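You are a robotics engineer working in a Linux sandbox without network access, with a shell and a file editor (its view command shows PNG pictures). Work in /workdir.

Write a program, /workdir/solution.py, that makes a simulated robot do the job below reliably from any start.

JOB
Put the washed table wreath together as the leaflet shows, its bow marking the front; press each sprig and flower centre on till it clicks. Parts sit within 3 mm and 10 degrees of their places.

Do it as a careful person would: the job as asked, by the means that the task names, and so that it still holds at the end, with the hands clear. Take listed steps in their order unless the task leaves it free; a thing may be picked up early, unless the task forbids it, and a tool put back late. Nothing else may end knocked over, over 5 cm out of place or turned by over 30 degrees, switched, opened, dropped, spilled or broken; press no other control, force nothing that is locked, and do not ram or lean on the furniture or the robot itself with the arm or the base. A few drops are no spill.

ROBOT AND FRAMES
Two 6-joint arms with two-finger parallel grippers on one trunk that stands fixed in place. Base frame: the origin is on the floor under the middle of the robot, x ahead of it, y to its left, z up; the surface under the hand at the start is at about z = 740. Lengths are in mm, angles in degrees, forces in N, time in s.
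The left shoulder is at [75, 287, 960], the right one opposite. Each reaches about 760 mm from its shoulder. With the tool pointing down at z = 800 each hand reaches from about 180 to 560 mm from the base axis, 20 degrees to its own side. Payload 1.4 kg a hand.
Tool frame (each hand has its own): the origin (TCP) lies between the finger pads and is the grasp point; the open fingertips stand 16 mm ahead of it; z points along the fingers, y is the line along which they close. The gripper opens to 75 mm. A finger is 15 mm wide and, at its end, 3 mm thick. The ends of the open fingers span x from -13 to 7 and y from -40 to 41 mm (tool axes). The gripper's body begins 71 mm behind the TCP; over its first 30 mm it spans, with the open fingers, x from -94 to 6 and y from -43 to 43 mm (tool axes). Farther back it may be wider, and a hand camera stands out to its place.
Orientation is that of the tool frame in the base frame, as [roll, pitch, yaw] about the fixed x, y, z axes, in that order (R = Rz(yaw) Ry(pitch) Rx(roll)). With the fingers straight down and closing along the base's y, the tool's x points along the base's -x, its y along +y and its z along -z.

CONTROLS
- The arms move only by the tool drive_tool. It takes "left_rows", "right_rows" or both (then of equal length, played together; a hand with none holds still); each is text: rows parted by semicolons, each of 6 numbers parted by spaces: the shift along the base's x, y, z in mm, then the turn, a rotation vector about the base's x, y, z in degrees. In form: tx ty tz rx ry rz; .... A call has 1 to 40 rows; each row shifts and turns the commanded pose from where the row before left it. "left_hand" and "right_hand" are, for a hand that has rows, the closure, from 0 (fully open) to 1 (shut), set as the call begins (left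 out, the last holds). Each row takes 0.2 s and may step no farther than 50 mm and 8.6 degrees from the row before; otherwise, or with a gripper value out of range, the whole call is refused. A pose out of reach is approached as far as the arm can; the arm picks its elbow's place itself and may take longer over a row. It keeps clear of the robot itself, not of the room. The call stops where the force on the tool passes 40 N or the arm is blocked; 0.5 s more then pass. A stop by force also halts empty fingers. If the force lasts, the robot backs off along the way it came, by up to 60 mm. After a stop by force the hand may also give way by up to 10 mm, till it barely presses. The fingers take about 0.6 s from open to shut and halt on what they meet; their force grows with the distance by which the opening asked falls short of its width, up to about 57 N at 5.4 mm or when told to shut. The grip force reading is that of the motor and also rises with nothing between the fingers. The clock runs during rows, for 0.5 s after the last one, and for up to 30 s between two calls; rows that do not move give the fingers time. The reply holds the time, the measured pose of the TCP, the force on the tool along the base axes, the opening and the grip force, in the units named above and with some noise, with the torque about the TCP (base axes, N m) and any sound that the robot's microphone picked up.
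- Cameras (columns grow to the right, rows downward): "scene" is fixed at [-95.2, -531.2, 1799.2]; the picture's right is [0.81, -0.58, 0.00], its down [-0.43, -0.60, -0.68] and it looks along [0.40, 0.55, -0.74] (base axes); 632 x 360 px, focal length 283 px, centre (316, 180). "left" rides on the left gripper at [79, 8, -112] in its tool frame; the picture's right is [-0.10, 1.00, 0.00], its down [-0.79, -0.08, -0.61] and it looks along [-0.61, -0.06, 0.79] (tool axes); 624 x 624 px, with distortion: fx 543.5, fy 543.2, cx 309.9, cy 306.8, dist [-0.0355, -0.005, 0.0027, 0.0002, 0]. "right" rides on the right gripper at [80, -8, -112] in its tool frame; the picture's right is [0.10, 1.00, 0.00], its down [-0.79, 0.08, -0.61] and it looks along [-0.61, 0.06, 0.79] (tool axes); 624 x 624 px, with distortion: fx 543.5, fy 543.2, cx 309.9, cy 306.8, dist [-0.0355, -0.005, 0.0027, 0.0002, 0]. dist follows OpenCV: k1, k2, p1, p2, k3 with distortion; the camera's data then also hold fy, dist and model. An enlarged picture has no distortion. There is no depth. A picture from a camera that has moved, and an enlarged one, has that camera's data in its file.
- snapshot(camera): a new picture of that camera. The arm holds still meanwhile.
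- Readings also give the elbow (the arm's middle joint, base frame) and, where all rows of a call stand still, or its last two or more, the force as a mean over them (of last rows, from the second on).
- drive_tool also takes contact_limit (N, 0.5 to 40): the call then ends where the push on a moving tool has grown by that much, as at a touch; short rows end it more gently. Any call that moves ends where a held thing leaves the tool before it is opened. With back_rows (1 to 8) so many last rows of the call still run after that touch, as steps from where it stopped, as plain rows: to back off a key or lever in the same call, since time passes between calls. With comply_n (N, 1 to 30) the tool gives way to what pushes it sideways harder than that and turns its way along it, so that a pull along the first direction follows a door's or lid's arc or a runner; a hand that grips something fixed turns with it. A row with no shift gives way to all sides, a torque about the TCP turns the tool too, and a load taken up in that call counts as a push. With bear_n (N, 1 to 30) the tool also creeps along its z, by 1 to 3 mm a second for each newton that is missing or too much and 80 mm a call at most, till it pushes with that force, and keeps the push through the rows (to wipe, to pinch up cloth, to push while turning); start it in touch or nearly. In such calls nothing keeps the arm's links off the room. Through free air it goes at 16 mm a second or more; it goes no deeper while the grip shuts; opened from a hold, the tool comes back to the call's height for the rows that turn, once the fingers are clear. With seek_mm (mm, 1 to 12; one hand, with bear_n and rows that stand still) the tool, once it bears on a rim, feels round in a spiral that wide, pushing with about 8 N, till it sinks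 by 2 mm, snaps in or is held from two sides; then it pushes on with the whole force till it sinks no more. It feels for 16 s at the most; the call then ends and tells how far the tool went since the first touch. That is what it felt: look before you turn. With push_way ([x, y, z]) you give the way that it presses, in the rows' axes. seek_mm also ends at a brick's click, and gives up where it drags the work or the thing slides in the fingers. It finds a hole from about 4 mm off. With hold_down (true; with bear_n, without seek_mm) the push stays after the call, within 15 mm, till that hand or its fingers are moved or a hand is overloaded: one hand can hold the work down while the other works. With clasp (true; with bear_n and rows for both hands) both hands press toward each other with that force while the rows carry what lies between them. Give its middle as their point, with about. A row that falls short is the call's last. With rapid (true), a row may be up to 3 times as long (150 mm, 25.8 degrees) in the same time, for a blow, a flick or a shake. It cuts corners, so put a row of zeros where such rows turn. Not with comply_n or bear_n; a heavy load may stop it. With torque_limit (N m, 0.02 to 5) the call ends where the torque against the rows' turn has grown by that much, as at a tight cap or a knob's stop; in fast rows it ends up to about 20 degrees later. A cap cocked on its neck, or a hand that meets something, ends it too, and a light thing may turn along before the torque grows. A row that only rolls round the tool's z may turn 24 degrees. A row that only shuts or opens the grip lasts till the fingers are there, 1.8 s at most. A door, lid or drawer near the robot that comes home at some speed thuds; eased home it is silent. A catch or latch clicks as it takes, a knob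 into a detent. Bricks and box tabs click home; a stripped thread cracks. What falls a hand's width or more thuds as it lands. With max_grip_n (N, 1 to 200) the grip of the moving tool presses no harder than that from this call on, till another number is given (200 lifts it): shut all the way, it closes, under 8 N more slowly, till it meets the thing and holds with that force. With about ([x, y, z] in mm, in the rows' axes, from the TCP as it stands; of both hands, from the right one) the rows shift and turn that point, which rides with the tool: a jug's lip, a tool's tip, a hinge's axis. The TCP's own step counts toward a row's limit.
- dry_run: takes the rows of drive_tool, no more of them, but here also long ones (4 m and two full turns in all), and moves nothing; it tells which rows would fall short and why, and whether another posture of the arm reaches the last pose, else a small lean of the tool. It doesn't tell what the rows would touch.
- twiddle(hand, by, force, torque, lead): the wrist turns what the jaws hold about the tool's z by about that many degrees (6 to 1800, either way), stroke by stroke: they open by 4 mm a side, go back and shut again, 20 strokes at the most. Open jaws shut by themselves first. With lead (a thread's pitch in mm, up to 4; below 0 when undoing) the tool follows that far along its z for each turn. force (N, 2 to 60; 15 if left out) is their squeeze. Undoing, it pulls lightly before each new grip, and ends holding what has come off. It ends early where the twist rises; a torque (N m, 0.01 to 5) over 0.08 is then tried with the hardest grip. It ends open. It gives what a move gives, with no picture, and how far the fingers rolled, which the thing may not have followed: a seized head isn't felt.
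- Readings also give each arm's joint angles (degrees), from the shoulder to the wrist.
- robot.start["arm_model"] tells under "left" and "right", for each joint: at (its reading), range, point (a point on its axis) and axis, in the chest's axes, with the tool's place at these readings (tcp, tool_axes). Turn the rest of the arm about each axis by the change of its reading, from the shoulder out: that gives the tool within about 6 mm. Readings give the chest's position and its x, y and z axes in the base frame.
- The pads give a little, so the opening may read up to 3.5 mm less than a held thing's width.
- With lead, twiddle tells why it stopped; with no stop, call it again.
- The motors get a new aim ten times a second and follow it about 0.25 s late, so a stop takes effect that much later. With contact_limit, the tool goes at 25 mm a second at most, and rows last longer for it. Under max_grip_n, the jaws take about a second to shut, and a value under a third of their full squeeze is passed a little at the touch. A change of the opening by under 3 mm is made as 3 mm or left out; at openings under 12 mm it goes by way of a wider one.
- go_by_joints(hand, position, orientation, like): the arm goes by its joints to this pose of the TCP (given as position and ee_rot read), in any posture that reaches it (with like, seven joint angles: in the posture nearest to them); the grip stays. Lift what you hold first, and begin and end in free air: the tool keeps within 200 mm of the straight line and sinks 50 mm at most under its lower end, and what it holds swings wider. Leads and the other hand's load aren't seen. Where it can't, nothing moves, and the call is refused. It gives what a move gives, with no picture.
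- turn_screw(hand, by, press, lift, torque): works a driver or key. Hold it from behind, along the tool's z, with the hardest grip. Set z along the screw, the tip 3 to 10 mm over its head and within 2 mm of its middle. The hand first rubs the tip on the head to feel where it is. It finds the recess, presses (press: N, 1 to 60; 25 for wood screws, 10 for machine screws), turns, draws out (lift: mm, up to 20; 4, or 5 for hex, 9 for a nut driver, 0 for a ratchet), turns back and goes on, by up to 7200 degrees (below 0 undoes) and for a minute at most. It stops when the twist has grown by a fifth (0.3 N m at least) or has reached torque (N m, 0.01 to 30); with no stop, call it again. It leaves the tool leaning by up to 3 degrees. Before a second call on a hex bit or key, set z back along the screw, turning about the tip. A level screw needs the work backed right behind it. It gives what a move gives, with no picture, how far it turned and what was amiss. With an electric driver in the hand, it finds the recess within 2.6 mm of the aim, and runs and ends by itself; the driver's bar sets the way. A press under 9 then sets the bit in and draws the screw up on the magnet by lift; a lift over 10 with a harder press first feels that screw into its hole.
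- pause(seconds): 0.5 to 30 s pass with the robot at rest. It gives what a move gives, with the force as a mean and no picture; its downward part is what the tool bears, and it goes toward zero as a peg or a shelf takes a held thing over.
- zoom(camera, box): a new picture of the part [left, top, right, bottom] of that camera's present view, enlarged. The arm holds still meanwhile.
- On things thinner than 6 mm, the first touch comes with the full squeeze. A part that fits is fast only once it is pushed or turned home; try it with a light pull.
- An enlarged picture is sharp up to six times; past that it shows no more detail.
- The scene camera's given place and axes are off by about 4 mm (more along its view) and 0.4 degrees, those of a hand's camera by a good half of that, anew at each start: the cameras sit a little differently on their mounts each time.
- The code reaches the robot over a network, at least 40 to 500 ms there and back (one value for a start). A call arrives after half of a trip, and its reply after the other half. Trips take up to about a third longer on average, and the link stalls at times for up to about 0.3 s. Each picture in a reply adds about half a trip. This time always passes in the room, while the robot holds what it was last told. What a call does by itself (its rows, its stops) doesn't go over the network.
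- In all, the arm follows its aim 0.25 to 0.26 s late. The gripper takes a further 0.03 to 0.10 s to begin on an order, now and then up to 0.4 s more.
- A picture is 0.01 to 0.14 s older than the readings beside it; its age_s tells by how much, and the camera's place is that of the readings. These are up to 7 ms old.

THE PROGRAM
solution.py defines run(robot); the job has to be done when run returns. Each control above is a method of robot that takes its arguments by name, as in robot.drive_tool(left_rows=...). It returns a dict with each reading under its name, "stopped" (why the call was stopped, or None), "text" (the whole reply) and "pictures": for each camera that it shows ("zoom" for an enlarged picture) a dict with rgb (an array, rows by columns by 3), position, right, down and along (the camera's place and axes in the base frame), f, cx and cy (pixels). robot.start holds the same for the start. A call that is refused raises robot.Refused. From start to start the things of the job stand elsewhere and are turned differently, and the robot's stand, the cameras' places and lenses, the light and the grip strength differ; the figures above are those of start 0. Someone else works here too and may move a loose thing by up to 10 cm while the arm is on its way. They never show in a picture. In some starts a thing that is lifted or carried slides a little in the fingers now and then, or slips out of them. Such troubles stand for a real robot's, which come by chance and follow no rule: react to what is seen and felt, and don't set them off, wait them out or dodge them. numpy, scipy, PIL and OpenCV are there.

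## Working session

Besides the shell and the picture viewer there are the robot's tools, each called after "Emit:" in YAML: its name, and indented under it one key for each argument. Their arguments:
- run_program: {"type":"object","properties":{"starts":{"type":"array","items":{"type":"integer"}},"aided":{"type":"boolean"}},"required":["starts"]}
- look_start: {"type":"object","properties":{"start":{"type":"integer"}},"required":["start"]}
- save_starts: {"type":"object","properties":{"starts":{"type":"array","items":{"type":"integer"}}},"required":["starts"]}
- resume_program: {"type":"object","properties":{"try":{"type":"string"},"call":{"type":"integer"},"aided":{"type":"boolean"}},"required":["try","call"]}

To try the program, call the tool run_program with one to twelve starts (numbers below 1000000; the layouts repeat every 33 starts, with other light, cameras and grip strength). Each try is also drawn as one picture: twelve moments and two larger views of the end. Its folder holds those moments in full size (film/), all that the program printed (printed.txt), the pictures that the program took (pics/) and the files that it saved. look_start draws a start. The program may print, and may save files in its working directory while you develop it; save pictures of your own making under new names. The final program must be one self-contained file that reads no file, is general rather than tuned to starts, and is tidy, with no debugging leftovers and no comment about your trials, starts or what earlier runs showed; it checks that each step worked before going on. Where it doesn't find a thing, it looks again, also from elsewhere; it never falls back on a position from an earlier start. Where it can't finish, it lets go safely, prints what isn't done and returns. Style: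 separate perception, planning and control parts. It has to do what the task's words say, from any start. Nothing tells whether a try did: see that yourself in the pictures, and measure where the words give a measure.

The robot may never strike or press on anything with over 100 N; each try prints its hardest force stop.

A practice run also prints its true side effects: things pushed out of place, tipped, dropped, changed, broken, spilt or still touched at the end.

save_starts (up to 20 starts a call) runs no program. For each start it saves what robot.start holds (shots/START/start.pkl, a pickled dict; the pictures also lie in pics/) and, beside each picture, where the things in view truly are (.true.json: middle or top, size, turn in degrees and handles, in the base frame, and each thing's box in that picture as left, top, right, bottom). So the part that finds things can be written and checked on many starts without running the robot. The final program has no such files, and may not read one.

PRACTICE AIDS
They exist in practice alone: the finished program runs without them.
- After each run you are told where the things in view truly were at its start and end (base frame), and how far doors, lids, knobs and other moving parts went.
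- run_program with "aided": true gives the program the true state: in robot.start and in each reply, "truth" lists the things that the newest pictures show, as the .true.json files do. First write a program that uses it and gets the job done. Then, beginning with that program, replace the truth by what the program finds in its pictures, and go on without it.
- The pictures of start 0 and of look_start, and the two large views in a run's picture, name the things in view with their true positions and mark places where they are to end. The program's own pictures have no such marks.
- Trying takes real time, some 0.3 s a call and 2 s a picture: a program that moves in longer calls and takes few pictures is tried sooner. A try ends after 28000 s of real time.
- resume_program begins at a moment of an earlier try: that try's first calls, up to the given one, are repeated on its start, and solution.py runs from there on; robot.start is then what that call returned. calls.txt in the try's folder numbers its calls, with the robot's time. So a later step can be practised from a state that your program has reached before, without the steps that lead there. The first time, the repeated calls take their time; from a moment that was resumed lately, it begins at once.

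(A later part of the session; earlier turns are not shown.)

```bash
cd /workdir; ls; wc -l src/*.py dev.py fake.py; cat mk.sh; cat src/00_head.py src/10_geometry.py
```

```text
body.py
dev.py
fake.py
mk.sh
mont.py
old
pics
runs
shots
solution.py
src
start0
worlds.pkl
   13 src/00_head.py
  273 src/10_geometry.py
  270 src/20_model.py
  196 src/30_ring.py
   87 src/35_colour.py
  168 src/40_parts.py
  122 src/50_routes.py
  246 src/55_holds.py
  118 src/70_control.py
   78 src/80_job.py
   37 dev.py
   51 fake.py
 1659 total
#!/bin/sh
cd /workdir
if [ "$1" = final ]; then cat src/*.py > solution.py; else cat src/*.py dev.py $1 > solution.py; fi
python3 -c "import ast;ast.parse(open('solution.py').read())"
"""Puts the table wreath together: candle, berry sprigs, leaf sprigs, flowers, flower centres."""

from copy import copy
from dataclasses import dataclass
from functools import lru_cache

import cv2
import numpy as np
from scipy.ndimage import map_coordinates
from scipy.optimize import least_squares
from scipy.spatial import cKDTree
from scipy.spatial.transform import Rotation

# ======================================================================================
# GEOMETRY (mm and degrees; a pose is a 4 x 4 matrix, and most helpers take stacks)
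# ======================================================================================

X, Y, Z = np.eye(3)
HANDS = ("left", "right")


def unit(v):
    v = np.asarray(v, float)
    return v / np.maximum(np.linalg.norm(v, axis=-1, keepdims=True), 1e-9)


def norm(v):
    return np.linalg.norm(v, axis=-1)


def heading(deg):
    a = np.radians(deg)
    return np.stack([np.cos(a), np.sin(a), np.zeros_like(a)], -1)


def bearing(v):
    return np.degrees(np.arctan2(v[..., 1], v[..., 0]))


def angle_between(a, b):
    return np.degrees(np.arccos(np.clip((unit(a) * unit(b)).sum(-1), -1, 1)))


def turn(axis, deg):
    """Rotation matrices about one axis."""
    x, y, z = unit(axis)
    cross = np.array([[0, -z, y], [z, 0, -x], [-y, x, 0]])
    a = np.radians(np.asarray(deg, float))[..., None, None]
    return np.eye(3) + np.sin(a) * cross + (1 - np.cos(a)) * (cross @ cross)


def from_rotvec(v):
    return Rotation.from_rotvec(v, degrees=True).as_matrix()


def to_rotvec(matrix):
    return Rotation.from_matrix(matrix).as_rotvec(degrees=True)


def pose(position=(0, 0, 0), rotation=np.eye(3)):
    position, rotation = np.asarray(position, float), np.asarray(rotation, float)
    out = np.zeros(np.broadcast_shapes(position.shape[:-1], rotation.shape[:-2]) + (4, 4))
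    out[..., :3, :3], out[..., :3, 3], out[..., 3, 3] = rotation, position, 1
    return out


def inverse(frame):
    back = np.swapaxes(frame[..., :3, :3], -1, -2)
    return pose(-(back @ frame[..., :3, 3:])[..., 0], back)


def apply(frame, points):
    """Points (n, 3) or one point, given in a frame (or in each of a stack), in the outer frame."""
    points = np.asarray(points, float)
    if points.ndim == 1:
        return frame[..., :3, :3] @ points + frame[..., :3, 3]
    return points @ np.swapaxes(frame[..., :3, :3], -1, -2) + frame[..., None, :3, 3]


def shifted(frame, step):
    return pose(frame[..., :3, 3] + step, frame[..., :3, :3])


def nudged(frame, six):
    """The frame shifted and turned by six numbers in its own axes."""
    return frame @ pose(six[:3], from_rotvec(six[3:6]))


def axis_frame(origin, axis, x_hint=X):
    """A frame with its z along the axis."""
    z = unit(axis)
    x = x_hint if abs(z @ unit(x_hint)) < 0.99 else np.roll(x_hint, 1)
    x = unit(x - z * (x @ z))
    return pose(origin, np.stack([x, np.cross(z, x), z], -1))


def tool_down(yaw, pitch=0.0, lean=0.0):
    """Fingers down, the camera's side facing away from yaw; pitch tips the fingers toward yaw."""
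    return turn(Z, yaw) @ turn(X, lean) @ turn(Y, -np.asarray(pitch, float)) @ np.diag([-1.0, 1.0, -1.0])


class Kinematics:
    """Closed-form kinematics of one arm: yaw, three parallel pitches, wrist yaw and roll."""

    JOINTS = [0, 1, 3, 4, 5, 6]
    STRAIGHT = np.array([0.0, 0.0, 90.0, 0.0, 90.0, 0.0])

    def __init__(self, start, hand):
        model = start["arm_model"][hand]
        chest = pose(start["chest position"], np.array(start["chest axes"]).T)
        at = np.array(model["at"])[self.JOINTS]
        axes = unit(np.array(model["axis"])[self.JOINTS])
        points = np.array(model["point"], float)[self.JOINTS]
        tool = pose(model["tcp"], Rotation.from_matrix(np.array(model["tool_axes"]).T).as_matrix())
        self.start_tool = chest @ tool
        self.limits = np.array(model["range"])[self.JOINTS]
        moved = pose()
        for i in range(6):
            spin = turn(axes[i], self.STRAIGHT[i] - at[i])
            step = pose(points[i] - spin @ points[i], spin)
            points[i], axes[i] = apply(moved, points[i]), moved[:3, :3] @ axes[i]
            moved = moved @ step
        self.signs = np.sign([axes[0, 2], 1, 1, 1, axes[4, 2], axes[5, 0]])
        self.base = apply(chest, [points[0, 0], points[0, 1], points[1, 2]])
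        self.shoulder = (points[1, 0] - points[0, 0]) * X
        self.upper, self.fore = (points[2] - points[1]) * [0, 0, 1], (points[3] - points[2]) * [1, 0, 1]
        self.wrist = (points[4, 0] - points[3, 0]) * X
        self.tool_offset = ((moved @ tool)[:3, 3] - points[3] - self.wrist) * [1, 0, 1]
        self.tool_axes = np.array([[0.0, 0, 1], [0, 1, 0], [-1, 0, 0]])

    def chain(self, joints):
        """The tool's pose, and the shoulder, elbow, wrist pitch and wrist yaw points."""
        a = (np.asarray(joints, float) - self.STRAIGHT) * self.signs
        plane = turn(Z, a[..., 0])
        pitch = np.cumsum(a[..., 1:4], -1)
        links = [plane @ turn(Y, pitch[..., i]) for i in range(3)]
        points = [self.base + plane @ self.shoulder]
        for link, vector in zip(links, (self.upper, self.fore, self.wrist)):
            points.append(points[-1] + link @ vector)
        hand = links[2] @ turn(Z, a[..., 4]) @ turn(X, a[..., 5])
        return pose(points[-1] + hand @ self.tool_offset, hand @ self.tool_axes), np.stack(points, -2)

    def forward(self, joints):
        return self.chain(joints)[0]

    def inverse(self, tool):
        """Joint angles for the pose; NaN where it lies beyond the arm's length."""
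        hand = tool[..., :3, :3] @ self.tool_axes.T
        wrist = tool[..., :3, 3] - hand @ self.tool_offset - self.base
        yaw = bearing(wrist)
        local = turn(Z, -yaw) @ hand
        swing = np.degrees(np.arcsin(np.clip(local[..., 1, 0], -1, 1)))
        pitch = np.degrees(np.arctan2(-local[..., 2, 0], local[..., 0, 0]))
        roll = np.degrees(np.arctan2(-local[..., 1, 2], local[..., 1, 1]))
        out = norm(wrist[..., :2]) - self.shoulder[0] - self.wrist[0] * np.cos(np.radians(pitch))
        up = wrist[..., 2] + self.wrist[0] * np.sin(np.radians(pitch))
        upper, fore, span = norm(self.upper), norm(self.fore), np.hypot(out, up)
        with np.errstate(invalid="ignore"):
            bend = np.degrees(np.arccos((span**2 - upper**2 - fore**2) / (2 * upper * fore)))
            lift = np.degrees(np.arccos((span**2 + upper**2 - fore**2) / (2 * upper * span)))
        shoulder = np.degrees(np.arctan2(out, up)) - lift
        elbow = bend - np.degrees(np.arctan2(self.fore[0], self.fore[2]))
        return np.stack([yaw, shoulder, elbow, pitch - shoulder - elbow, swing, roll], -1) * self.signs + self.STRAIGHT

    def margin(self, joints):
        """Degrees to the nearest joint limit, the stretched elbow included."""
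        low = self.limits[:, 0].copy()
        low[2] = max(low[2], 22.0)
        low[4] = max(low[4], 14.0)
        high = np.minimum(self.limits[:, 1], [180, 180, 180, 180, 166, 180])
        return np.nan_to_num(np.minimum(joints - low, high - joints).min(-1), nan=-99.0)

    def jacobian(self, joints):
        """The tool's shift (mm) and turn (degrees) per degree of each joint."""
        here, there = self.forward(joints), self.forward(joints + 0.01 * np.eye(6))
        return np.hstack([there[:, :3, 3] - here[:3, 3], to_rotvec(there[:, :3, :3] @ here[:3, :3].T)]).T / 0.01


class View:
    """One picture with its lens and the pose that the camera is believed to have."""

    def __init__(self, picture):
        self.rgb = np.asarray(picture["rgb"])
        axes = np.array([picture["right"], picture["down"], picture["along"]], float).T
        self.stated = pose(picture["position"], Rotation.from_matrix(axes).as_matrix())
        self.pose = self.stated
        self.focal = np.array([picture["f"], picture.get("fy", picture["f"])], float)
        self.middle = np.array([picture["cx"], picture["cy"]], float) - 0.5
        self.distortion = np.array(picture.get("dist", np.zeros(5)), float)
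        self.size = np.array(self.rgb.shape[1::-1])

    @property
    def eye(self):
        return self.pose[:3, 3]

    def project(self, points, camera=None):
        camera = self.pose if camera is None else camera
        local = (np.asarray(points, float) - camera[:3, 3]) @ camera[:3, :3]
        depth = np.maximum(local[..., 2], 1.0)
        x, y = np.clip(local[..., 0] / depth, -1.6, 1.6), np.clip(local[..., 1] / depth, -1.6, 1.6)
        k1, k2, p1, p2, k3 = self.distortion
        r2 = x * x + y * y
        gain = 1 + r2 * (k1 + r2 * (k2 + r2 * k3))
        bent = np.stack([x * gain + 2 * p1 * x * y + p2 * (r2 + 2 * x * x),
                         y * gain + p1 * (r2 + 2 * y * y) + 2 * p2 * x * y], -1)
        return bent * self.focal + self.middle

    def ray(self, pixels):
        pixels = np.asarray(pixels, float)
        matrix = np.array([[self.focal[0], 0, self.middle[0]], [0, self.focal[1], self.middle[1]], [0, 0, 1]])
        flat = cv2.undistortPoints(pixels.reshape(-1, 1, 2), matrix, self.distortion).reshape(-1, 2)
        return unit(np.c_[flat, np.ones(len(flat))] @ self.pose[:3, :3].T).reshape(pixels.shape[:-1] + (3,))

    def on_level(self, pixels, height):
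        ray = self.ray(pixels)
        return self.eye + ray * ((height - self.eye[2]) / np.minimum(ray[..., 2], -1e-3))[..., None]

    def scale(self, point):
        """Pixels per millimetre at the point."""
        return self.focal[0] / max((point - self.eye) @ self.pose[:3, 2], 1.0)

    def inside(self, pixels, border=0):
        return ((pixels >= border) & (pixels <= self.size - 1 - border)).all(-1)


def sample(image, pixels):
    return map_coordinates(image, [pixels[..., 1], pixels[..., 0]], order=1, mode="nearest")


def grid(*axes):
    """All combinations of the given values, one array for each axis."""
    return [values.ravel() for values in np.meshgrid(*[np.asarray(a, float) for a in axes], indexing="ij")]


def between(first, second, count):
    """Poses on the straight way from one pose to another, without the first."""
    shares = np.linspace(0, 1, count + 1)[1:, None]
    swing = to_rotvec(second[:3, :3] @ first[:3, :3].T)
    return pose(first[:3, 3] + shares * (second[:3, 3] - first[:3, 3]), from_rotvec(shares * swing) @ first[:3, :3])


class Solid:
    """A box, or a cylinder along z, given by its middle and its half sizes."""

    def __init__(self, frame, half, is_round=False):
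        self.back, self.half, self.is_round = inverse(frame), np.array(half, float), is_round
        reach = np.abs(frame[:3, :3]) @ self.half
        self.low, self.high = frame[:3, 3] - reach, frame[:3, 3] + reach

    def distance(self, points):
        beyond = np.abs(apply(self.back, points))
        if self.is_round:
            beyond = np.stack([np.hypot(beyond[:, 0], beyond[:, 1]), beyond[:, 2]], -1)
        beyond = beyond - self.half[-beyond.shape[1]:]
        return norm(np.maximum(beyond, 0)) + np.minimum(beyond.max(1), 0)


def cylinder_solid(frame, x, y, low, high, radius):
    return Solid(frame @ pose([x, y, (low + high) / 2]), (radius, radius, (high - low) / 2), True)


def box_solid(frame, xs, ys, zs):
    bounds = np.array([xs, ys, zs], float)
    return Solid(frame @ pose(bounds.mean(1)), (bounds[:, 1] - bounds[:, 0]) / 2)


def clearance(centres, radii, solids, limit=25.0):
    """For each set of balls (sets, balls, 3), the least gap to the solids, up to the limit."""
    gaps = np.full(centres.shape[:2], float(limit))
    if not gaps.size:
        return np.zeros(len(centres))
    reach = np.broadcast_to(radii, gaps.shape[1:])[:, None] + limit
    low, high = centres.min(0) - reach, centres.max(0) + reach
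    for solid in solids:
        near = np.flatnonzero(((low < solid.high) & (high > solid.low)).all(1))
        if len(near):
            found = solid.distance(centres[:, near].reshape(-1, 3)).reshape(len(centres), -1)
            gaps[:, near] = np.minimum(gaps[:, near], found - (reach[near, 0] - limit))
    return gaps.min(1)


def ball_gap(centres, radii, other_centres, other_radii):
    """The least gap between two sets of balls; either may be a stack of sets."""
    squared = ((centres**2).sum(-1)[..., :, None] + (other_centres**2).sum(-1)[..., None, :]
               - 2 * centres @ np.swapaxes(other_centres, -1, -2))
    return (np.sqrt(np.maximum(squared, 0)) - radii[:, None] - other_radii).min((-1, -2))
```

```bash
cd /workdir; cat src/20_model.py
```

```text
# ======================================================================================
# MODEL: the things of the job, the arms, and what is known of the table
# ======================================================================================

TABLE_Z = 740.0
TRAY_Z, RIM_TOP = 744.0, 752.0
TRAY_HALF = np.array([150.0, 105.0])

# The ring's frame lies on the floor under its middle, with x toward the bow.
PLATE_RADIUS, PLATE_TOP = 121.0, 751.0
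PEG_CIRCLE = 88.0
RING_RADIUS, RING_TOP = 104.0, 767.0
PEG_TOP, PEG_RADIUS = 779.0, 2.4
STEM_RADIUS, FLANGE_Z, FLANGE_RADIUS, STEM_TOP = 3.4, 803.0, 8.0, 818.0
FLOWER_TOP, HOLDER_TOP = 811.0, 756.0

# What the leaflet shows on the twelve pegs, anticlockwise from the bow as seen from above.
LEAFLET = ("berry", "purple", "leaf", "berry", "pink", "leaf") * 2
PEGS = PEG_CIRCLE * heading(15.0 + 30.0 * np.arange(12))
STEMS = (1, 4, 7, 10)

FAMILY = {"candle": "candle", "berry": "sprig", "leaf": "sprig", "pink": "flower", "purple": "flower", "centre": "centre"}

# The firm body of each part, as cylinders (bottom, top, radius) on its axis.
SHAPES = {"candle": ((0, 90, 25), (90, 107, 4)), "sprig": ((0, 14, 6.5), (14, 61, 16)),
          "flower": ((0, 8, 24),), "centre": ((0, 16, 9),)}

# The robot's own bench, mast and shoulders.
STAND = [box_solid(pose(), (-150, 175), (-450, 450), (800, 890)), box_solid(pose(), (-110, 60), (-60, 60), (890, 1700)),
         cylinder_solid(pose(), 60, 300, 890, 1005, 66), cylinder_solid(pose(), 60, -300, 890, 1005, 66)]


def peg_cylinders(index):
    """One peg as rows of x, y, bottom, top, radius."""
    x, y, _ = PEGS[index]
    if index not in STEMS:
        return [(x, y, RING_TOP, PEG_TOP, PEG_RADIUS)]
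    return [(x, y, RING_TOP, FLANGE_Z - 0.2, STEM_RADIUS), (x, y, FLANGE_Z - 0.2, FLANGE_Z, FLANGE_RADIUS),
            (x, y, FLANGE_Z, STEM_TOP, PEG_RADIUS)]


def cylinder_points(cylinder, count=16):
    x, y, low, high, radius = cylinder
    rim = radius * heading(np.arange(count) * 360.0 / count) + [x, y, 0]
    return np.vstack([rim + low * Z, rim + high * Z])


@dataclass(eq=False)
class Part:
    """A loose or fitted part; its frame lies in the middle of its underside, with z along its axis."""
    kind: str
    frame: np.ndarray

    @property
    def family(self):
        return FAMILY[self.kind]

    @property
    def shape(self):
        return SHAPES[self.family]

    @property
    def length(self):
        return self.shape[-1][1]

    @property
    def radius(self):
        return max(radius for _, _, radius in self.shape)

    @property
    def axis(self):
        return self.frame[:3, 2]

    @property
    def middle(self):
        return apply(self.frame, self.length / 2 * Z)

    @property
    def upright(self):
        return self.axis[2] > 0.7

    def solids(self):
        return [cylinder_solid(self.frame, 0, 0, *piece) for piece in self.shape]

    def outline(self):
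        """Point sets whose hulls cover what shows of the part."""
        pieces = ((0, 14, 7), (18, 58, 18)) if self.family == "sprig" else self.shape
        return [apply(self.frame, cylinder_points((0, 0) + piece, 12)) for piece in pieces]

    def hull(self):
        """Points on the part's rims and walls, in its own frame."""
        return np.vstack([cylinder_points((0, 0, low + inset, high - inset, radius), 12) for low, high, radius in self.shape
                          for inset in np.arange(0, (high - low) / 2 - 3, 14)])


@dataclass(eq=False)
class Seat:
    """A part's place on the ring: where its underside belongs, and how far it slides on to get there."""
    kind: str
    spot: np.ndarray
    depth: float
    clicks: bool
    filled: bool = False

    def frame(self, ring):
        return ring @ pose(self.spot)


def leaflet_steps():
    """The seats, step by step in the leaflet's order."""
    def sprigs(kind):
        return [Seat(kind, PEGS[i] + RING_TOP * Z, PEG_TOP - RING_TOP, True) for i in range(12) if LEAFLET[i] == kind]
    return [[Seat("candle", TRAY_Z * Z, HOLDER_TOP - TRAY_Z, False)], sprigs("berry"), sprigs("leaf"),
            [Seat(LEAFLET[i], PEGS[i] + FLANGE_Z * Z, STEM_TOP - FLANGE_Z, False) for i in STEMS],
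            [Seat("centre", PEGS[i] + FLOWER_TOP * Z, STEM_TOP - FLOWER_TOP, True) for i in STEMS]]


def finger_corners(width, side):
    """Corner points (tool frame) of the thin front and of the thick root of one finger."""
    def slab(z, x_low, thickness):
        return [(x, side * (width / 2 + y), z) for x in (x_low, 6.5) for y in (0, thickness)]
    waist = slab(-18, -39, 8)
    return np.array(slab(16, -6.5, 3) + waist, float), np.array(waist + slab(-50, -86, 28) + slab(-72, -86, 28), float)


@lru_cache(maxsize=None)
def gripper_balls(hand, width):
    """The gripper with its camera as balls in the tool frame: centres and radii."""
    balls = []
    for z, x_low, radius, count in ((14.5, -8, 1.5, 4), (11, -12, 1.7, 5), (7, -16, 2, 5), (2, -21, 2.3, 5), (-4, -27, 2.7, 6),
                                    (-10, -33, 3.2, 6), (-17, -41, 4.2, 6), (-25, -50, 6, 6), (-35, -64, 9, 5),
                                    (-47, -84, 13, 5), (-60, -88, 14, 5)):
        balls += [(x, side * (width / 2 + radius), z, radius) for x in np.linspace(x_low + radius, 7.5 - radius, count) for side in (-1, 1)]
    balls += [(x, y, -85, 15) for x in (-80, -56, -32, -9) for y in (-30, 0, 30)]
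    balls += [(-44, 0, z, 37) for z in (-118, -148, -178)]
    aside = 8 if hand == "left" else -8
    balls += [(x, aside * x / 85, -123, 7) for x in range(0, 70, 11)] + [(85, aside, -122, 20)]
    return np.array(balls, float)[:, :3], np.array(balls, float)[:, 3]


class Arm:
    """What is known of one arm. Joint angles are given as the motors read them, less the play in the gears."""

    def __init__(self, start, hand):
        self.hand = hand
        self.kinematics = Kinematics(start, hand)
        self.stated_mount = inverse(self.kinematics.start_tool) @ View(start["pictures"][hand]).stated
        self.set_errors(np.zeros(17))
        self.play = np.zeros(6)
        self.white = np.full(3, 180.0)
        self.held, self.in_hand = None, None
        self.take_in(start)

    def set_errors(self, values):
        """Six joint zeros, the camera's seat on the gripper, and the shoulder's shift and lean."""
        base = pose(self.kinematics.base)
        self.errors, self.offsets = values, values[:6]
        self.mount = nudged(self.stated_mount, values[6:12])
        self.seat = nudged(base, np.r_[values[12:], 0]) @ inverse(base)

    def take_in(self, reply):
        rotation = Rotation.from_euler("xyz", reply[self.hand + "_ee_rot"], degrees=True).as_matrix()
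        self.joints = self.kinematics.inverse(pose(reply[self.hand + "_position"], rotation)) - self.play
        self.width = reply[self.hand + "_width"]
        self.force = np.array(reply[self.hand + "_force"])
        if self.held:
            self.held.frame = self.tool @ self.in_hand

    def bend(self, joints):
        """What the joints' zeros and the links' weight add to the readings."""
        angles = np.radians(joints - Kinematics.STRAIGHT)
        pitch, none = angles[..., 1:4].sum(-1), 0 * angles[..., 0]
        return self.offsets + np.stack([none, 0.37 * np.sin(angles[..., 1]), none, 0.86 * np.cos(pitch),
                                        -0.69 * np.sin(pitch) * np.sin(angles[..., 4]), none], -1)

    def tool_at(self, joints):
        return self.seat @ self.kinematics.forward(joints + self.bend(joints))

    def solve(self, tool):
        joints = self.kinematics.inverse(inverse(self.seat) @ tool)
        return joints - self.bend(joints - self.bend(joints))

    def margin(self, joints):
        return self.kinematics.margin(joints)

    @property
    def tool(self):
        return self.tool_at(self.joints)

    def link_balls(self, joints):
        """The forearm and the wrist as balls."""
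        tool, points = self.kinematics.chain(joints + self.offsets)
        tool, points = self.seat @ tool, apply(self.seat, points)
        elbow, pitch, swing = points[..., 1:2, :], points[..., 2:3, :], points[..., 3:4, :]
        outer = np.cross(tool[..., None, :3, 2], unit(np.cross(pitch - elbow, pitch - points[..., :1, :])))
        forearm = elbow + (pitch - elbow) * np.linspace(0, 1, 6)[:, None]
        return np.concatenate([forearm, swing, swing + 45 * unit(outer), swing - 45 * unit(outer)], -2), np.full(9, 46.0)

    def balls(self, joints, width, load=None):
        """The arm and its gripper as balls, with the points (tool frame) of a load."""
        centres, radii = gripper_balls(self.hand, round(width))
        if load is not None:
            centres, radii = np.vstack([centres, load]), np.r_[radii, np.zeros(len(load))]
        links, link_radii = self.link_balls(joints)
        return np.concatenate([apply(self.tool_at(joints), centres), links], -2), np.r_[radii, link_radii]

    def own_gap(self, joints):
        """How far the camera and the gripper stay from the arm's own upper arm."""
        tool, points = self.kinematics.chain(joints)
        upper = points[..., :1, :] + (points[..., 1:2, :] - points[..., :1, :]) * np.linspace(0, 0.8, 6)[:, None]
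        return ball_gap(apply(tool, [(85, 0, -122), (-44, 0, -100), (0, 0, 0)]), np.array([24.0, 60, 30]), upper, np.full(6, 42.0))

    def load(self):
        return apply(self.in_hand, self.held.hull()) if self.held else None

    def solids(self, joints=None):
        """The arm as an obstacle, with what it holds."""
        joints = self.joints if joints is None else joints
        tool, side = self.tool_at(joints), self.width / 2
        found = [box_solid(tool, (-42, 10), (-side - 12, side + 12), (-20, 19)), box_solid(tool, (-96, 10), (-side - 32, side + 32), (-72, -20)),
                 box_solid(tool, (-96, 10), (-48, 48), (-200, -72)), box_solid(tool, (0, 108), (-30, 30), (-145, -99))]
        found += [cylinder_solid(pose(centre), 0, 0, -radius, radius, radius) for centre, radius in zip(*self.link_balls(joints))]
        return found + (Part(self.held.kind, tool @ self.in_hand).solids() if self.held else [])


class World:
    """What is known of the table: the ring, the trays, the loose parts and the fitted ones."""

    def __init__(self):
        self.ring = None
        self.room = []
        self.trays = []
        self.tray_pegs = []
        self.loose = []
        self.bare = np.zeros((0, 3))
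        self.steps = leaflet_steps()
        self.surveyed = False

    @property
    def fitted(self):
        return [Part(seat.kind, seat.frame(self.ring)) for step in self.steps for seat in step if seat.filled]

    def floor(self, point):
        """The height of what a part rests on at this spot."""
        inside = [(np.abs(apply(inverse(tray), point)[:2]) < TRAY_HALF).all() for tray in self.trays]
        return TRAY_Z if any(inside) else TABLE_Z

    def part_solids(self, without=None):
        return [solid for part in self.loose if part is not without for solid in part.solids()]

    def fixtures(self):
        """The ring with what is on it, and the trays' rims and pegs."""
        found = [solid for part in self.fitted for solid in part.solids()]
        if self.ring is not None:
            found += [cylinder_solid(self.ring, 0, 0, TABLE_Z, PLATE_TOP, PLATE_RADIUS), cylinder_solid(self.ring, 0, 0, TABLE_Z, RING_TOP, RING_RADIUS)]
            found += [cylinder_solid(self.ring, *c) for index in range(12) for c in peg_cylinders(index)]
        x, y = TRAY_HALF
        found += [box_solid(tray, xs, ys, (TABLE_Z, RIM_TOP)) for tray in self.trays for xs, ys in
                  (((-x, 6 - x), (-y, y)), ((x - 6, x), (-y, y)), ((-x, x), (-y, 6 - y)), ((-x, x), (y - 6, y)))]
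        return found + [cylinder_solid(pose(), x, y, TRAY_Z, top, PEG_RADIUS) for x, y, top in self.tray_pegs]

    def floors(self):
        """The table's top and the trays' bottoms. Till the table has been seen, anything may stand on it."""
        table = box_solid(pose(), (0, 2000), (-2000, 2000), (0, TABLE_Z if self.surveyed else 858))
        return [table] + [Solid(shifted(tray, TABLE_Z * Z), np.r_[TRAY_HALF, TRAY_Z - TABLE_Z]) for tray in self.trays]

    def solids(self, without=None):
        return STAND + self.room + self.floors() + self.fixtures() + self.part_solids(without)
```

```bash
cd /workdir; cat src/50_routes.py src/55_holds.py
```

```text
# ======================================================================================
# PLANNING: routes through free air, and places to look from
# ======================================================================================

class NoWay(Exception):
    """A step can't be planned, or didn't go as planned."""


TRAVEL_GAP = 14.0
HOME = {"left": pose([270, 300, 985], tool_down(-10)), "right": pose([270, -270, 985], tool_down(15))}
ORIENTATIONS = tool_down(*grid(np.arange(0, 360, 15), np.arange(-30, 76, 12.5), np.arange(-30, 31, 15)))


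def gaps_at(arm, joints, solids, width=None, load=None, limit=25.0):
    """How far the arm stays from the solids in each of these postures."""
    centres, radii = arm.balls(joints, arm.width if width is None else width, arm.load() if load is None else load)
    return np.minimum(clearance(centres, radii, solids, limit), arm.own_gap(joints) + TRAVEL_GAP)


def joint_line(first, second, step=2.0):
    count = int(np.ceil(np.abs(second - first).max() / step)) + 1
    return first + (second - first) * np.linspace(0, 1, count + 1)[1:, None]


def travel(first, second):
    """A measure for the length of a move between postures."""
    return norm((second - first) * [1, 1, 0.8, 0.6, 0.5, 0.4])


def lifted(arm, joints):
    """Postures above this one, some of them drawn in toward the shoulder."""
    tool = arm.tool_at(joints)
    up, back = grid((35, 70, 110, 160), (0, 40, 90))
    higher = arm.solve(shifted(tool, up[:, None] * Z - back[:, None] * unit((tool[:3, 3] - arm.kinematics.base) * [1, 1, 0])))
    return list(higher[arm.margin(higher) > 2]) + [joints + [0, -step, 0, 0, 0, 0] for step in (8, 18)]


def plan_route(arm, goal, solids):
    """Postures to pass on the way to the goal: straight if that is free, else over the top."""
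    gap = min(TRAVEL_GAP, gaps_at(arm, np.array([arm.joints, goal]), solids).min() - 1.0)
    known = {}

    def free(first, second):
        key = (first.tobytes(), second.tobytes())
        if key not in known:
            known[key] = gaps_at(arm, joint_line(first, second), solids, limit=TRAVEL_GAP).min() >= gap
        return known[key]

    if free(arm.joints, goal):
        return [goal]
    home = arm.solve(HOME[arm.hand])
    outs, ins = lifted(arm, arm.joints), lifted(arm, goal)
    routes = [[via] for via in outs + ins + [home]] + [[a, b] for a in outs + [home] for b in ins + [home]]
    routes += [[a, home, b] for a in outs for b in ins]
    routes = [[arm.joints] + route + [goal] for route in routes]
    for route in sorted(routes, key=lambda r: sum(map(travel, r, r[1:])) + 5 * len(r)):
        if all(map(free, route, route[1:])):
            return route[1:]
    raise NoWay(f"no free route for the {arm.hand} arm")


def viewpoints(arm, target, distances, solids, rows=(-130,), gap=TRAVEL_GAP + 4):
    """Free postures whose camera has the target at these distances and picture rows; also the cameras."""
    distance, row = grid(distances, rows)
    sights = unit(np.c_[0 * row, row, np.full(len(row), 543.0)]) * distance[:, None]
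    spots = apply(arm.mount, sights)
    tools = pose(target - np.einsum("oij,sj->osi", ORIENTATIONS, spots), ORIENTATIONS[:, None]).reshape(-1, 4, 4)
    joints = arm.solve(tools)
    joints = joints[arm.margin(joints) > 4]
    joints = joints[gaps_at(arm, joints, solids, limit=gap + 1) > gap]
    return joints, arm.tool_at(joints) @ arm.mount


def elevation(cameras, target):
    return 90 - angle_between(cameras[..., :3, 3] - target, Z)


def in_short_order(start, postures):
    """The postures in an order that needs little travel."""
    left, ordered = list(postures), []
    while left:
        start = left.pop(int(np.argmin([travel(start, joints) for joints in left])))
        ordered.append(start)
    return ordered


def varied_views(arm, ring, solids, count):
    """Postures that see the ring and differ from each other as much as they can."""
    middle = apply(ring, RING_TOP * Z)
    joints, cameras = viewpoints(arm, middle, (250, 310, 380), solids, rows=(-110,), gap=28)
    joints = joints[(elevation(cameras, middle) > 33) & (arm.margin(joints) > 9) & (np.abs(joints[:, 4] - 90) < 42)]
    chosen = [joints[norm(joints - joints.mean(0)).argmin()]]
    while len(chosen) < count:
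        chosen.append(joints[np.min([norm((joints - c) * [1.5, 1, 1, 1, 1, 0.6]) for c in chosen], 0).argmax()])
    return chosen


def seen_by(cameras, points, open_fingers=True):
    """For each hand camera and each point, whether it shows the point beside or between the fingers."""
    local = apply(inverse(cameras), points)
    across, down = np.abs(local[..., 0] / local[..., 2]), local[..., 1] / local[..., 2]
    return (local[..., 2] > 0) & (down > -0.5) & (((across < 0.5) & (down < -0.2)) | (open_fingers & (across < 0.17) & (down < 0.25)))


def covering_views(arm, cells, solids, most, distances=(270, 350, 440)):
    """Postures from which the cells are all seen steeply, if they can be, and twice."""
    aims = cells[np.linspace(0, len(cells) - 1, min(len(cells), 14)).astype(int)]
    joints, cameras = map(np.concatenate, zip(*[viewpoints(arm, aim, distances, solids, rows=(-190,)) for aim in aims]))
    sight = cameras[:, None, :3, 3] - cells
    worth = seen_by(cameras, cells, not arm.held) * np.clip(unit(sight)[..., 2] - 0.45, 0, 0.45) * np.clip(380 / norm(sight), 0, 1)
    worth *= (1 - np.abs(joints[:, 4] - 90) / 250 - np.abs(joints[:, 5]) / 900)[:, None]
    lacking, chosen = np.ones(len(cells)), []
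    while len(chosen) < most:
        best = int((worth @ lacking**2).argmax())
        if chosen and worth[best] @ lacking**2 < 0.004 * len(cells):
            break
        chosen.append(joints[best])
        lacking *= 1 - 1.6 * worth[best]
        worth[norm(cameras[:, :3, 3] - cameras[best, :3, 3]) < 50] = 0
    return in_short_order(arm.joints, chosen)


# ======================================================================================
# PLANNING: how to hold a part, hand it over, and bring it to its seat
# ======================================================================================

SPINS = np.arange(0.0, 360.0, 15.0)
RISE = 62.0
HOVER = 50.0
BACK_OFF = 60.0


@dataclass(frozen=True)
class Hold:
    """The part's axis, at this height, passes through a point (x, z) between the pads. At pitch 0 the
    fingers come from the part's top, at 90 from its side; leaning by 90 they close on its two ends."""
    width: float
    height: float
    pitch: float
    point: tuple
    cost: float = 0.0
    lean: float = 0.0

    def tools(self, spins):
        """The tool in the part's frame, turned about the part's axis by these angles."""
        rotation = tool_down(spins, self.pitch, self.lean)
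        return pose(self.height * Z - rotation @ [self.point[0], 0, self.point[1]], rotation)


def tip_hold(width, tips, pitch, cost):
    """A hold from above with the fingertips this far over the part's underside."""
    aside = np.clip(pitch / 10, -3, 3)
    return Hold(width, tips + (6.5 - abs(aside)) * abs(np.sin(np.radians(pitch))), pitch, (aside, 16.0), cost + (pitch / 25)**2)


HOLDS = {
    "candle": [Hold(50, 64, pitch, (0, 6), (pitch / 30)**2) for pitch in (0, 15, 30, 45, -15)],
    "flower": [tip_hold(48, tips, pitch, cost) for tips, cost in ((-2, 0), (1.5, 2)) for pitch in (0, 12, 24, 36, -12)],
    "centre": [tip_hold(18, tips, pitch, cost) for tips, cost in ((3.5, 0), (7, 4)) for pitch in (0, 12, 24, 36, -12)],
    "sprig": [Hold(32, height, pitch, (0, 8), cost) for height, cost in ((22, 0), (36, 1), (49, 0)) for pitch in range(-165, 181, 15)]
    + [Hold(61, 30.5, 0, (0, 9), 4, lean) for lean in (-90, 90)],
}


@dataclass
class Grip:
    """An arm's way to take a part from where it rests, or to put it there."""
    arm: Arm
    hold: Hold
    spin: float
    opening: float
    cost: float


def strain(arm, joints):
    """How awkward a posture is."""
    return np.maximum(0, 20 - arm.margin(joints))**2 / 60 + (joints[..., 5] / 75)**2 + ((joints[..., 4] - 90) / 35)**2


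def find_grips(arm, frame, holds, world, rise, without=None, slacks=(15, 9)):
    """For each hold, the best way to have the fingers on a part in this frame, coming straight down."""
    tools = frame @ np.concatenate([hold.tools(SPINS) for hold in holds])
    index = np.flatnonzero(tools[:, 2, 2] < -0.35)
    joints = arm.solve(shifted(tools[index, None], np.array([0, 10, 25, rise])[:, None] * Z))
    reachable = arm.margin(joints).min(1, initial=99) > 3
    index, joints = index[reachable], joints[reachable]
    best = {}
    for width in {hold.width for hold in holds}:
        chosen = np.array([holds[i // len(SPINS)].width == width for i in index], bool)
        postures = joints[chosen].reshape(-1, 6)

        def gaps(opening):
            balls = arm.balls(postures, opening)
            groups = (world.floors(), world.fixtures(), world.part_solids(without), STAND + world.room)
            return np.array([clearance(*balls, solids, 12.0) for solids in groups] + [arm.own_gap(postures)]).reshape(5, -1, 4).min(2)
        shut = gaps(width) if chosen.any() else None
        for opening in {min(width + slack, 75) for slack in slacks if chosen.any()}:
            floor, fixed, loose, room, own = np.minimum(shut, gaps(opening))
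            costs = (strain(arm, joints[chosen]).max(1) + np.maximum(0, 6 - fixed)**2 / 3 + np.maximum(0, 6 - loose)**2 / 4
                     + np.maximum(0, 12 - room)**2 / 10 + np.maximum(0, 1.2 - floor) * 6 + np.maximum(0, 14 - opening + width) / 2)
            for i, cost, fine in zip(index[chosen], costs, (floor > 0.3) & (fixed > -1) & (loose > -6) & (room > 2) & (own > 0)):
                hold = holds[i // len(SPINS)]
                if fine and (hold not in best or cost + hold.cost < best[hold].cost):
                    best[hold] = Grip(arm, hold, SPINS[i % len(SPINS)], opening, cost + hold.cost)
    return sorted(best.values(), key=lambda grip: grip.cost)


def seat_grips(arm, seat, world, holds=None):
    holds = holds or [hold for hold in HOLDS[FAMILY[seat.kind]] if abs(hold.pitch) < 50 and not hold.lean and (hold.height > 40 or hold.width != 32)]
    return find_grips(arm, seat.frame(world.ring), holds, world, seat.depth + HOVER, slacks=(9,))


@lru_cache(maxsize=None)
def meeting_gaps(hand, hold, other_hold):
    """For each spin of a second gripper on a part that this hand holds, how far the two stay apart
    while the second comes in open, and while the first lets go and leaves."""
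    def balls(hand, tools, width, back):
        centres, radii = gripper_balls(hand, round(width))
        return apply(tools, centres - back * Z), radii
    first, second, other = hold.tools(0.0), other_hold.tools(SPINS), HANDS[1 - HANDS.index(hand)]
    gaps = ball_gap(*balls(hand, first, hold.width, 0), *balls(other, second, other_hold.width, 0))
    near = gaps > 3
    for back in (0, 15, 35) if near.any() else ():
        coming = ball_gap(*balls(hand, first, hold.width, 0), *balls(other, second[near], min(other_hold.width + 18, 75), back))
        going = ball_gap(*balls(hand, first, min(hold.width + 12, 75), back), *balls(other, second[near], other_hold.width, 0))
        gaps[near] = np.min([gaps[near], coming, going], 0)
    return gaps


def meeting_cost(hand, hold, other_hold):
    if abs(hold.height - other_hold.height) < 18 and not hold.lean or other_hold.lean:
        return np.inf
    gap = meeting_gaps(hand, hold, other_hold).max()
    return 6 + max(0, 12 - gap)**2 / 8 if gap > 3.5 else np.inf


@dataclass
class Meeting:
    """Where one hand passes a part to the other."""
    giver: Arm
    taker: Arm
    hold: Hold
    spin: float
    joints: np.ndarray


def plan_meeting(giver, giver_hold, taker, hold, world):
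    """A place in the air where both arms reach the part with ease and stay clear of each other."""
    gaps = meeting_gaps(giver.hand, giver_hold, hold)
    spins = np.flatnonzero(gaps > 3.5)
    spots = np.stack(grid((320, 380, 440), (-90, -20, 50, 120), (915, 965, 1020)), 1)
    turns = tool_down(*grid(np.arange(0, 360, 20), np.arange(-15, 106, 15), np.arange(-60, 61, 20)))
    tools = pose(spots[:, None], turns[None]).reshape(-1, 4, 4)
    gives = giver.solve(tools)
    easy = giver.margin(gives) > 8
    tools, gives = tools[easy], gives[easy]
    others = (tools @ inverse(giver_hold.tools(0.0)))[:, None] @ hold.tools(SPINS[spins])
    takes = taker.solve(others)
    costs = (strain(giver, gives) + (tools[:, 2, 3] - 915) / 70)[:, None] + strain(taker, takes) + np.maximum(0, 12 - gaps[spins])**2 / 8
    solids, back = world.solids(), pose(-BACK_OFF * Z)
    for i, k in zip(*np.unravel_index(np.argsort(np.where(taker.margin(takes) > 8, costs, np.inf), axis=None)[:300], costs.shape)):
        give, take = np.array([gives[i], giver.solve(tools[i] @ back)]), np.array([takes[i, k], taker.solve(others[i, k] @ back)])
        if min(giver.margin(give).min(), taker.margin(take).min()) < 5:
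            continue
        links = min(ball_gap(*giver.link_balls(give[0]), *taker.balls(take[0], 50)), ball_gap(*taker.link_balls(take[0]), *giver.balls(give[0], 50)))
        if links > 15 and min(gaps_at(giver, give, solids, 50, limit=30).min(), gaps_at(taker, take, solids, 50, limit=30).min()) > 22:
            return Meeting(giver, taker, hold, SPINS[spins[k]], gives[i])
    return None


@dataclass
class Errand:
    """A part's way: one hand picks it, it may change hands, and it ends on a seat or on a spare spot of the table."""
    part: Part
    pick: Grip
    meetings: list
    put: Grip
    seat: Seat = None
    spot: np.ndarray = None


def chains(pick, put):
    """Ways from a pick to a put, as (cost, the holds taken in changing hands)."""
    if pick.arm is put.arm and pick.hold == put.hold:
        return [(pick.cost + put.cost, [])]
    if pick.hold not in HOLDS["sprig"]:
        return []
    hand = pick.arm.hand
    if pick.arm is not put.arm:
        return [(pick.cost + put.cost + meeting_cost(hand, pick.hold, put.hold), [put.hold])]
    other = HANDS[1 - HANDS.index(hand)]
    return [(pick.cost + put.cost + meeting_cost(hand, pick.hold, hold) + meeting_cost(other, hold, put.hold) + 4, [hold, put.hold])
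            for hold in HOLDS["sprig"] if hold.height == 22 and abs(hold.pitch) >= 90 and hold.pitch % 30 == 0]


def best_of_each_height(grips, count):
    return [grip for height in {grip.hold.height for grip in grips} for grip in [g for g in grips if g.hold.height == height][:count]]


def plan_errand(parts, seats, arms, world, shunned=()):
    """The easiest way to bring one of the parts to one of the seats; shunned holds (part, hand, hold) cost more."""
    puts = {seat: [grip for arm in arms for grip in best_of_each_height(seat_grips(arm, seat, world), 3 if seat.kind in ("berry", "leaf") else 5)] for seat in seats}
    picks, options = {}, []
    for part in parts:
        picks[part] = []
        for arm in arms:
            grips = find_grips(arm, part.frame, HOLDS[part.family], world, RISE, part)
            for grip in grips:
                grip.cost += 8 * shunned.count((part, arm.hand, grip.hold)) + sum(entry[0] is part for entry in shunned)
            picks[part] += best_of_each_height(sorted(grips, key=lambda grip: grip.cost), 6)
        options += [(cost, part, pick, holds, put, seat) for seat in seats if seat.kind == part.kind
                    for pick in picks[part] for put in puts[seat] for cost, holds in chains(pick, put) if cost < np.inf]
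    options.sort(key=lambda option: option[0])
    staged = None
    if not options or options[0][0] > 30:
        staged = plan_staging(parts, picks, puts, arms, world)
    for cost, part, pick, holds, put, seat in options[:25]:
        if staged and staged[0] < cost:
            break
        meetings, giver, giver_hold = [], pick.arm, pick.hold
        for hold in holds:
            taker = arms[1 - arms.index(giver)]
            meetings.append(plan_meeting(giver, giver_hold, taker, hold, world))
            giver, giver_hold = taker, hold
        if all(meetings):
            return Errand(part, pick, meetings, put, seat)
    staged = staged or plan_staging(parts, picks, puts, arms, world)
    if not staged:
        raise NoWay(f"no way found to bring a {parts[0].kind} part to its place")
    return staged[1]


def spare_spots(world, arms, count):
    """Bare places on the table, away from everything, the nearest to both arms first."""
    spots = world.bare
    crowd = cKDTree(spots).query_ball_point(spots, 32.0, return_length=True) if len(spots) else np.zeros(0)
    spots = spots[(crowd >= 30) & (clearance(spots[:, None] + 5 * Z, 0.0, world.fixtures() + world.part_solids(), 40.0) > 34)]
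    chosen = []
    for spot in spots[np.argsort(np.max([norm((spots - arm.kinematics.base)[:, :2]) for arm in arms], 0))]:
        if len(chosen) < count and all(norm(spot - other) > 45 for other in chosen):
            chosen.append(spot)
    return chosen


def plan_staging(parts, picks, puts, arms, world):
    """The best way to set one of the parts down where it is easier to take, with its cost; None if there is none."""
    best = None
    for part in sorted((p for p in parts if picks[p]), key=lambda p: min(grip.cost for grip in picks[p]))[:2]:
        tilt, height = RESTS[part.family][-1 if part.family in ("sprig", "flower") else 0]
        ends = [put for seat, grips in puts.items() if seat.kind == part.kind for put in grips]
        for spot in spare_spots(world, arms, 7):
            for yaw in range(0, 360, 45) if tilt else [0]:
                frame = resting_frames(part.family, np.r_[spot + height * Z, yaw, tilt])
                downs = [(pick, down) for arm in arms if any(pick.arm is arm for pick in picks[part])
                         for down in find_grips(arm, frame, [pick.hold for pick in picks[part] if pick.arm is arm], world, RISE, part, (12,))
                         for pick in picks[part] if pick.arm is arm and pick.hold == down.hold]
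                if not downs:
                    continue
                pick, down = min(downs, key=lambda pair: pair[0].cost + pair[1].cost)
                if best and pick.cost + down.cost + 10 > best[0]:
                    continue
                again = [grip for arm in arms for grip in best_of_each_height(find_grips(arm, frame, HOLDS[part.family], world, RISE, part, (15,)), 3)]
                onward = min((cost for grip in again for put in ends for cost, _ in chains(grip, put)), default=np.inf)
                if onward < np.inf and (not best or pick.cost + down.cost + onward + 10 < best[0]):
                    best = (pick.cost + down.cost + onward + 10, Errand(part, pick, [], down, spot=frame))
    return best
```

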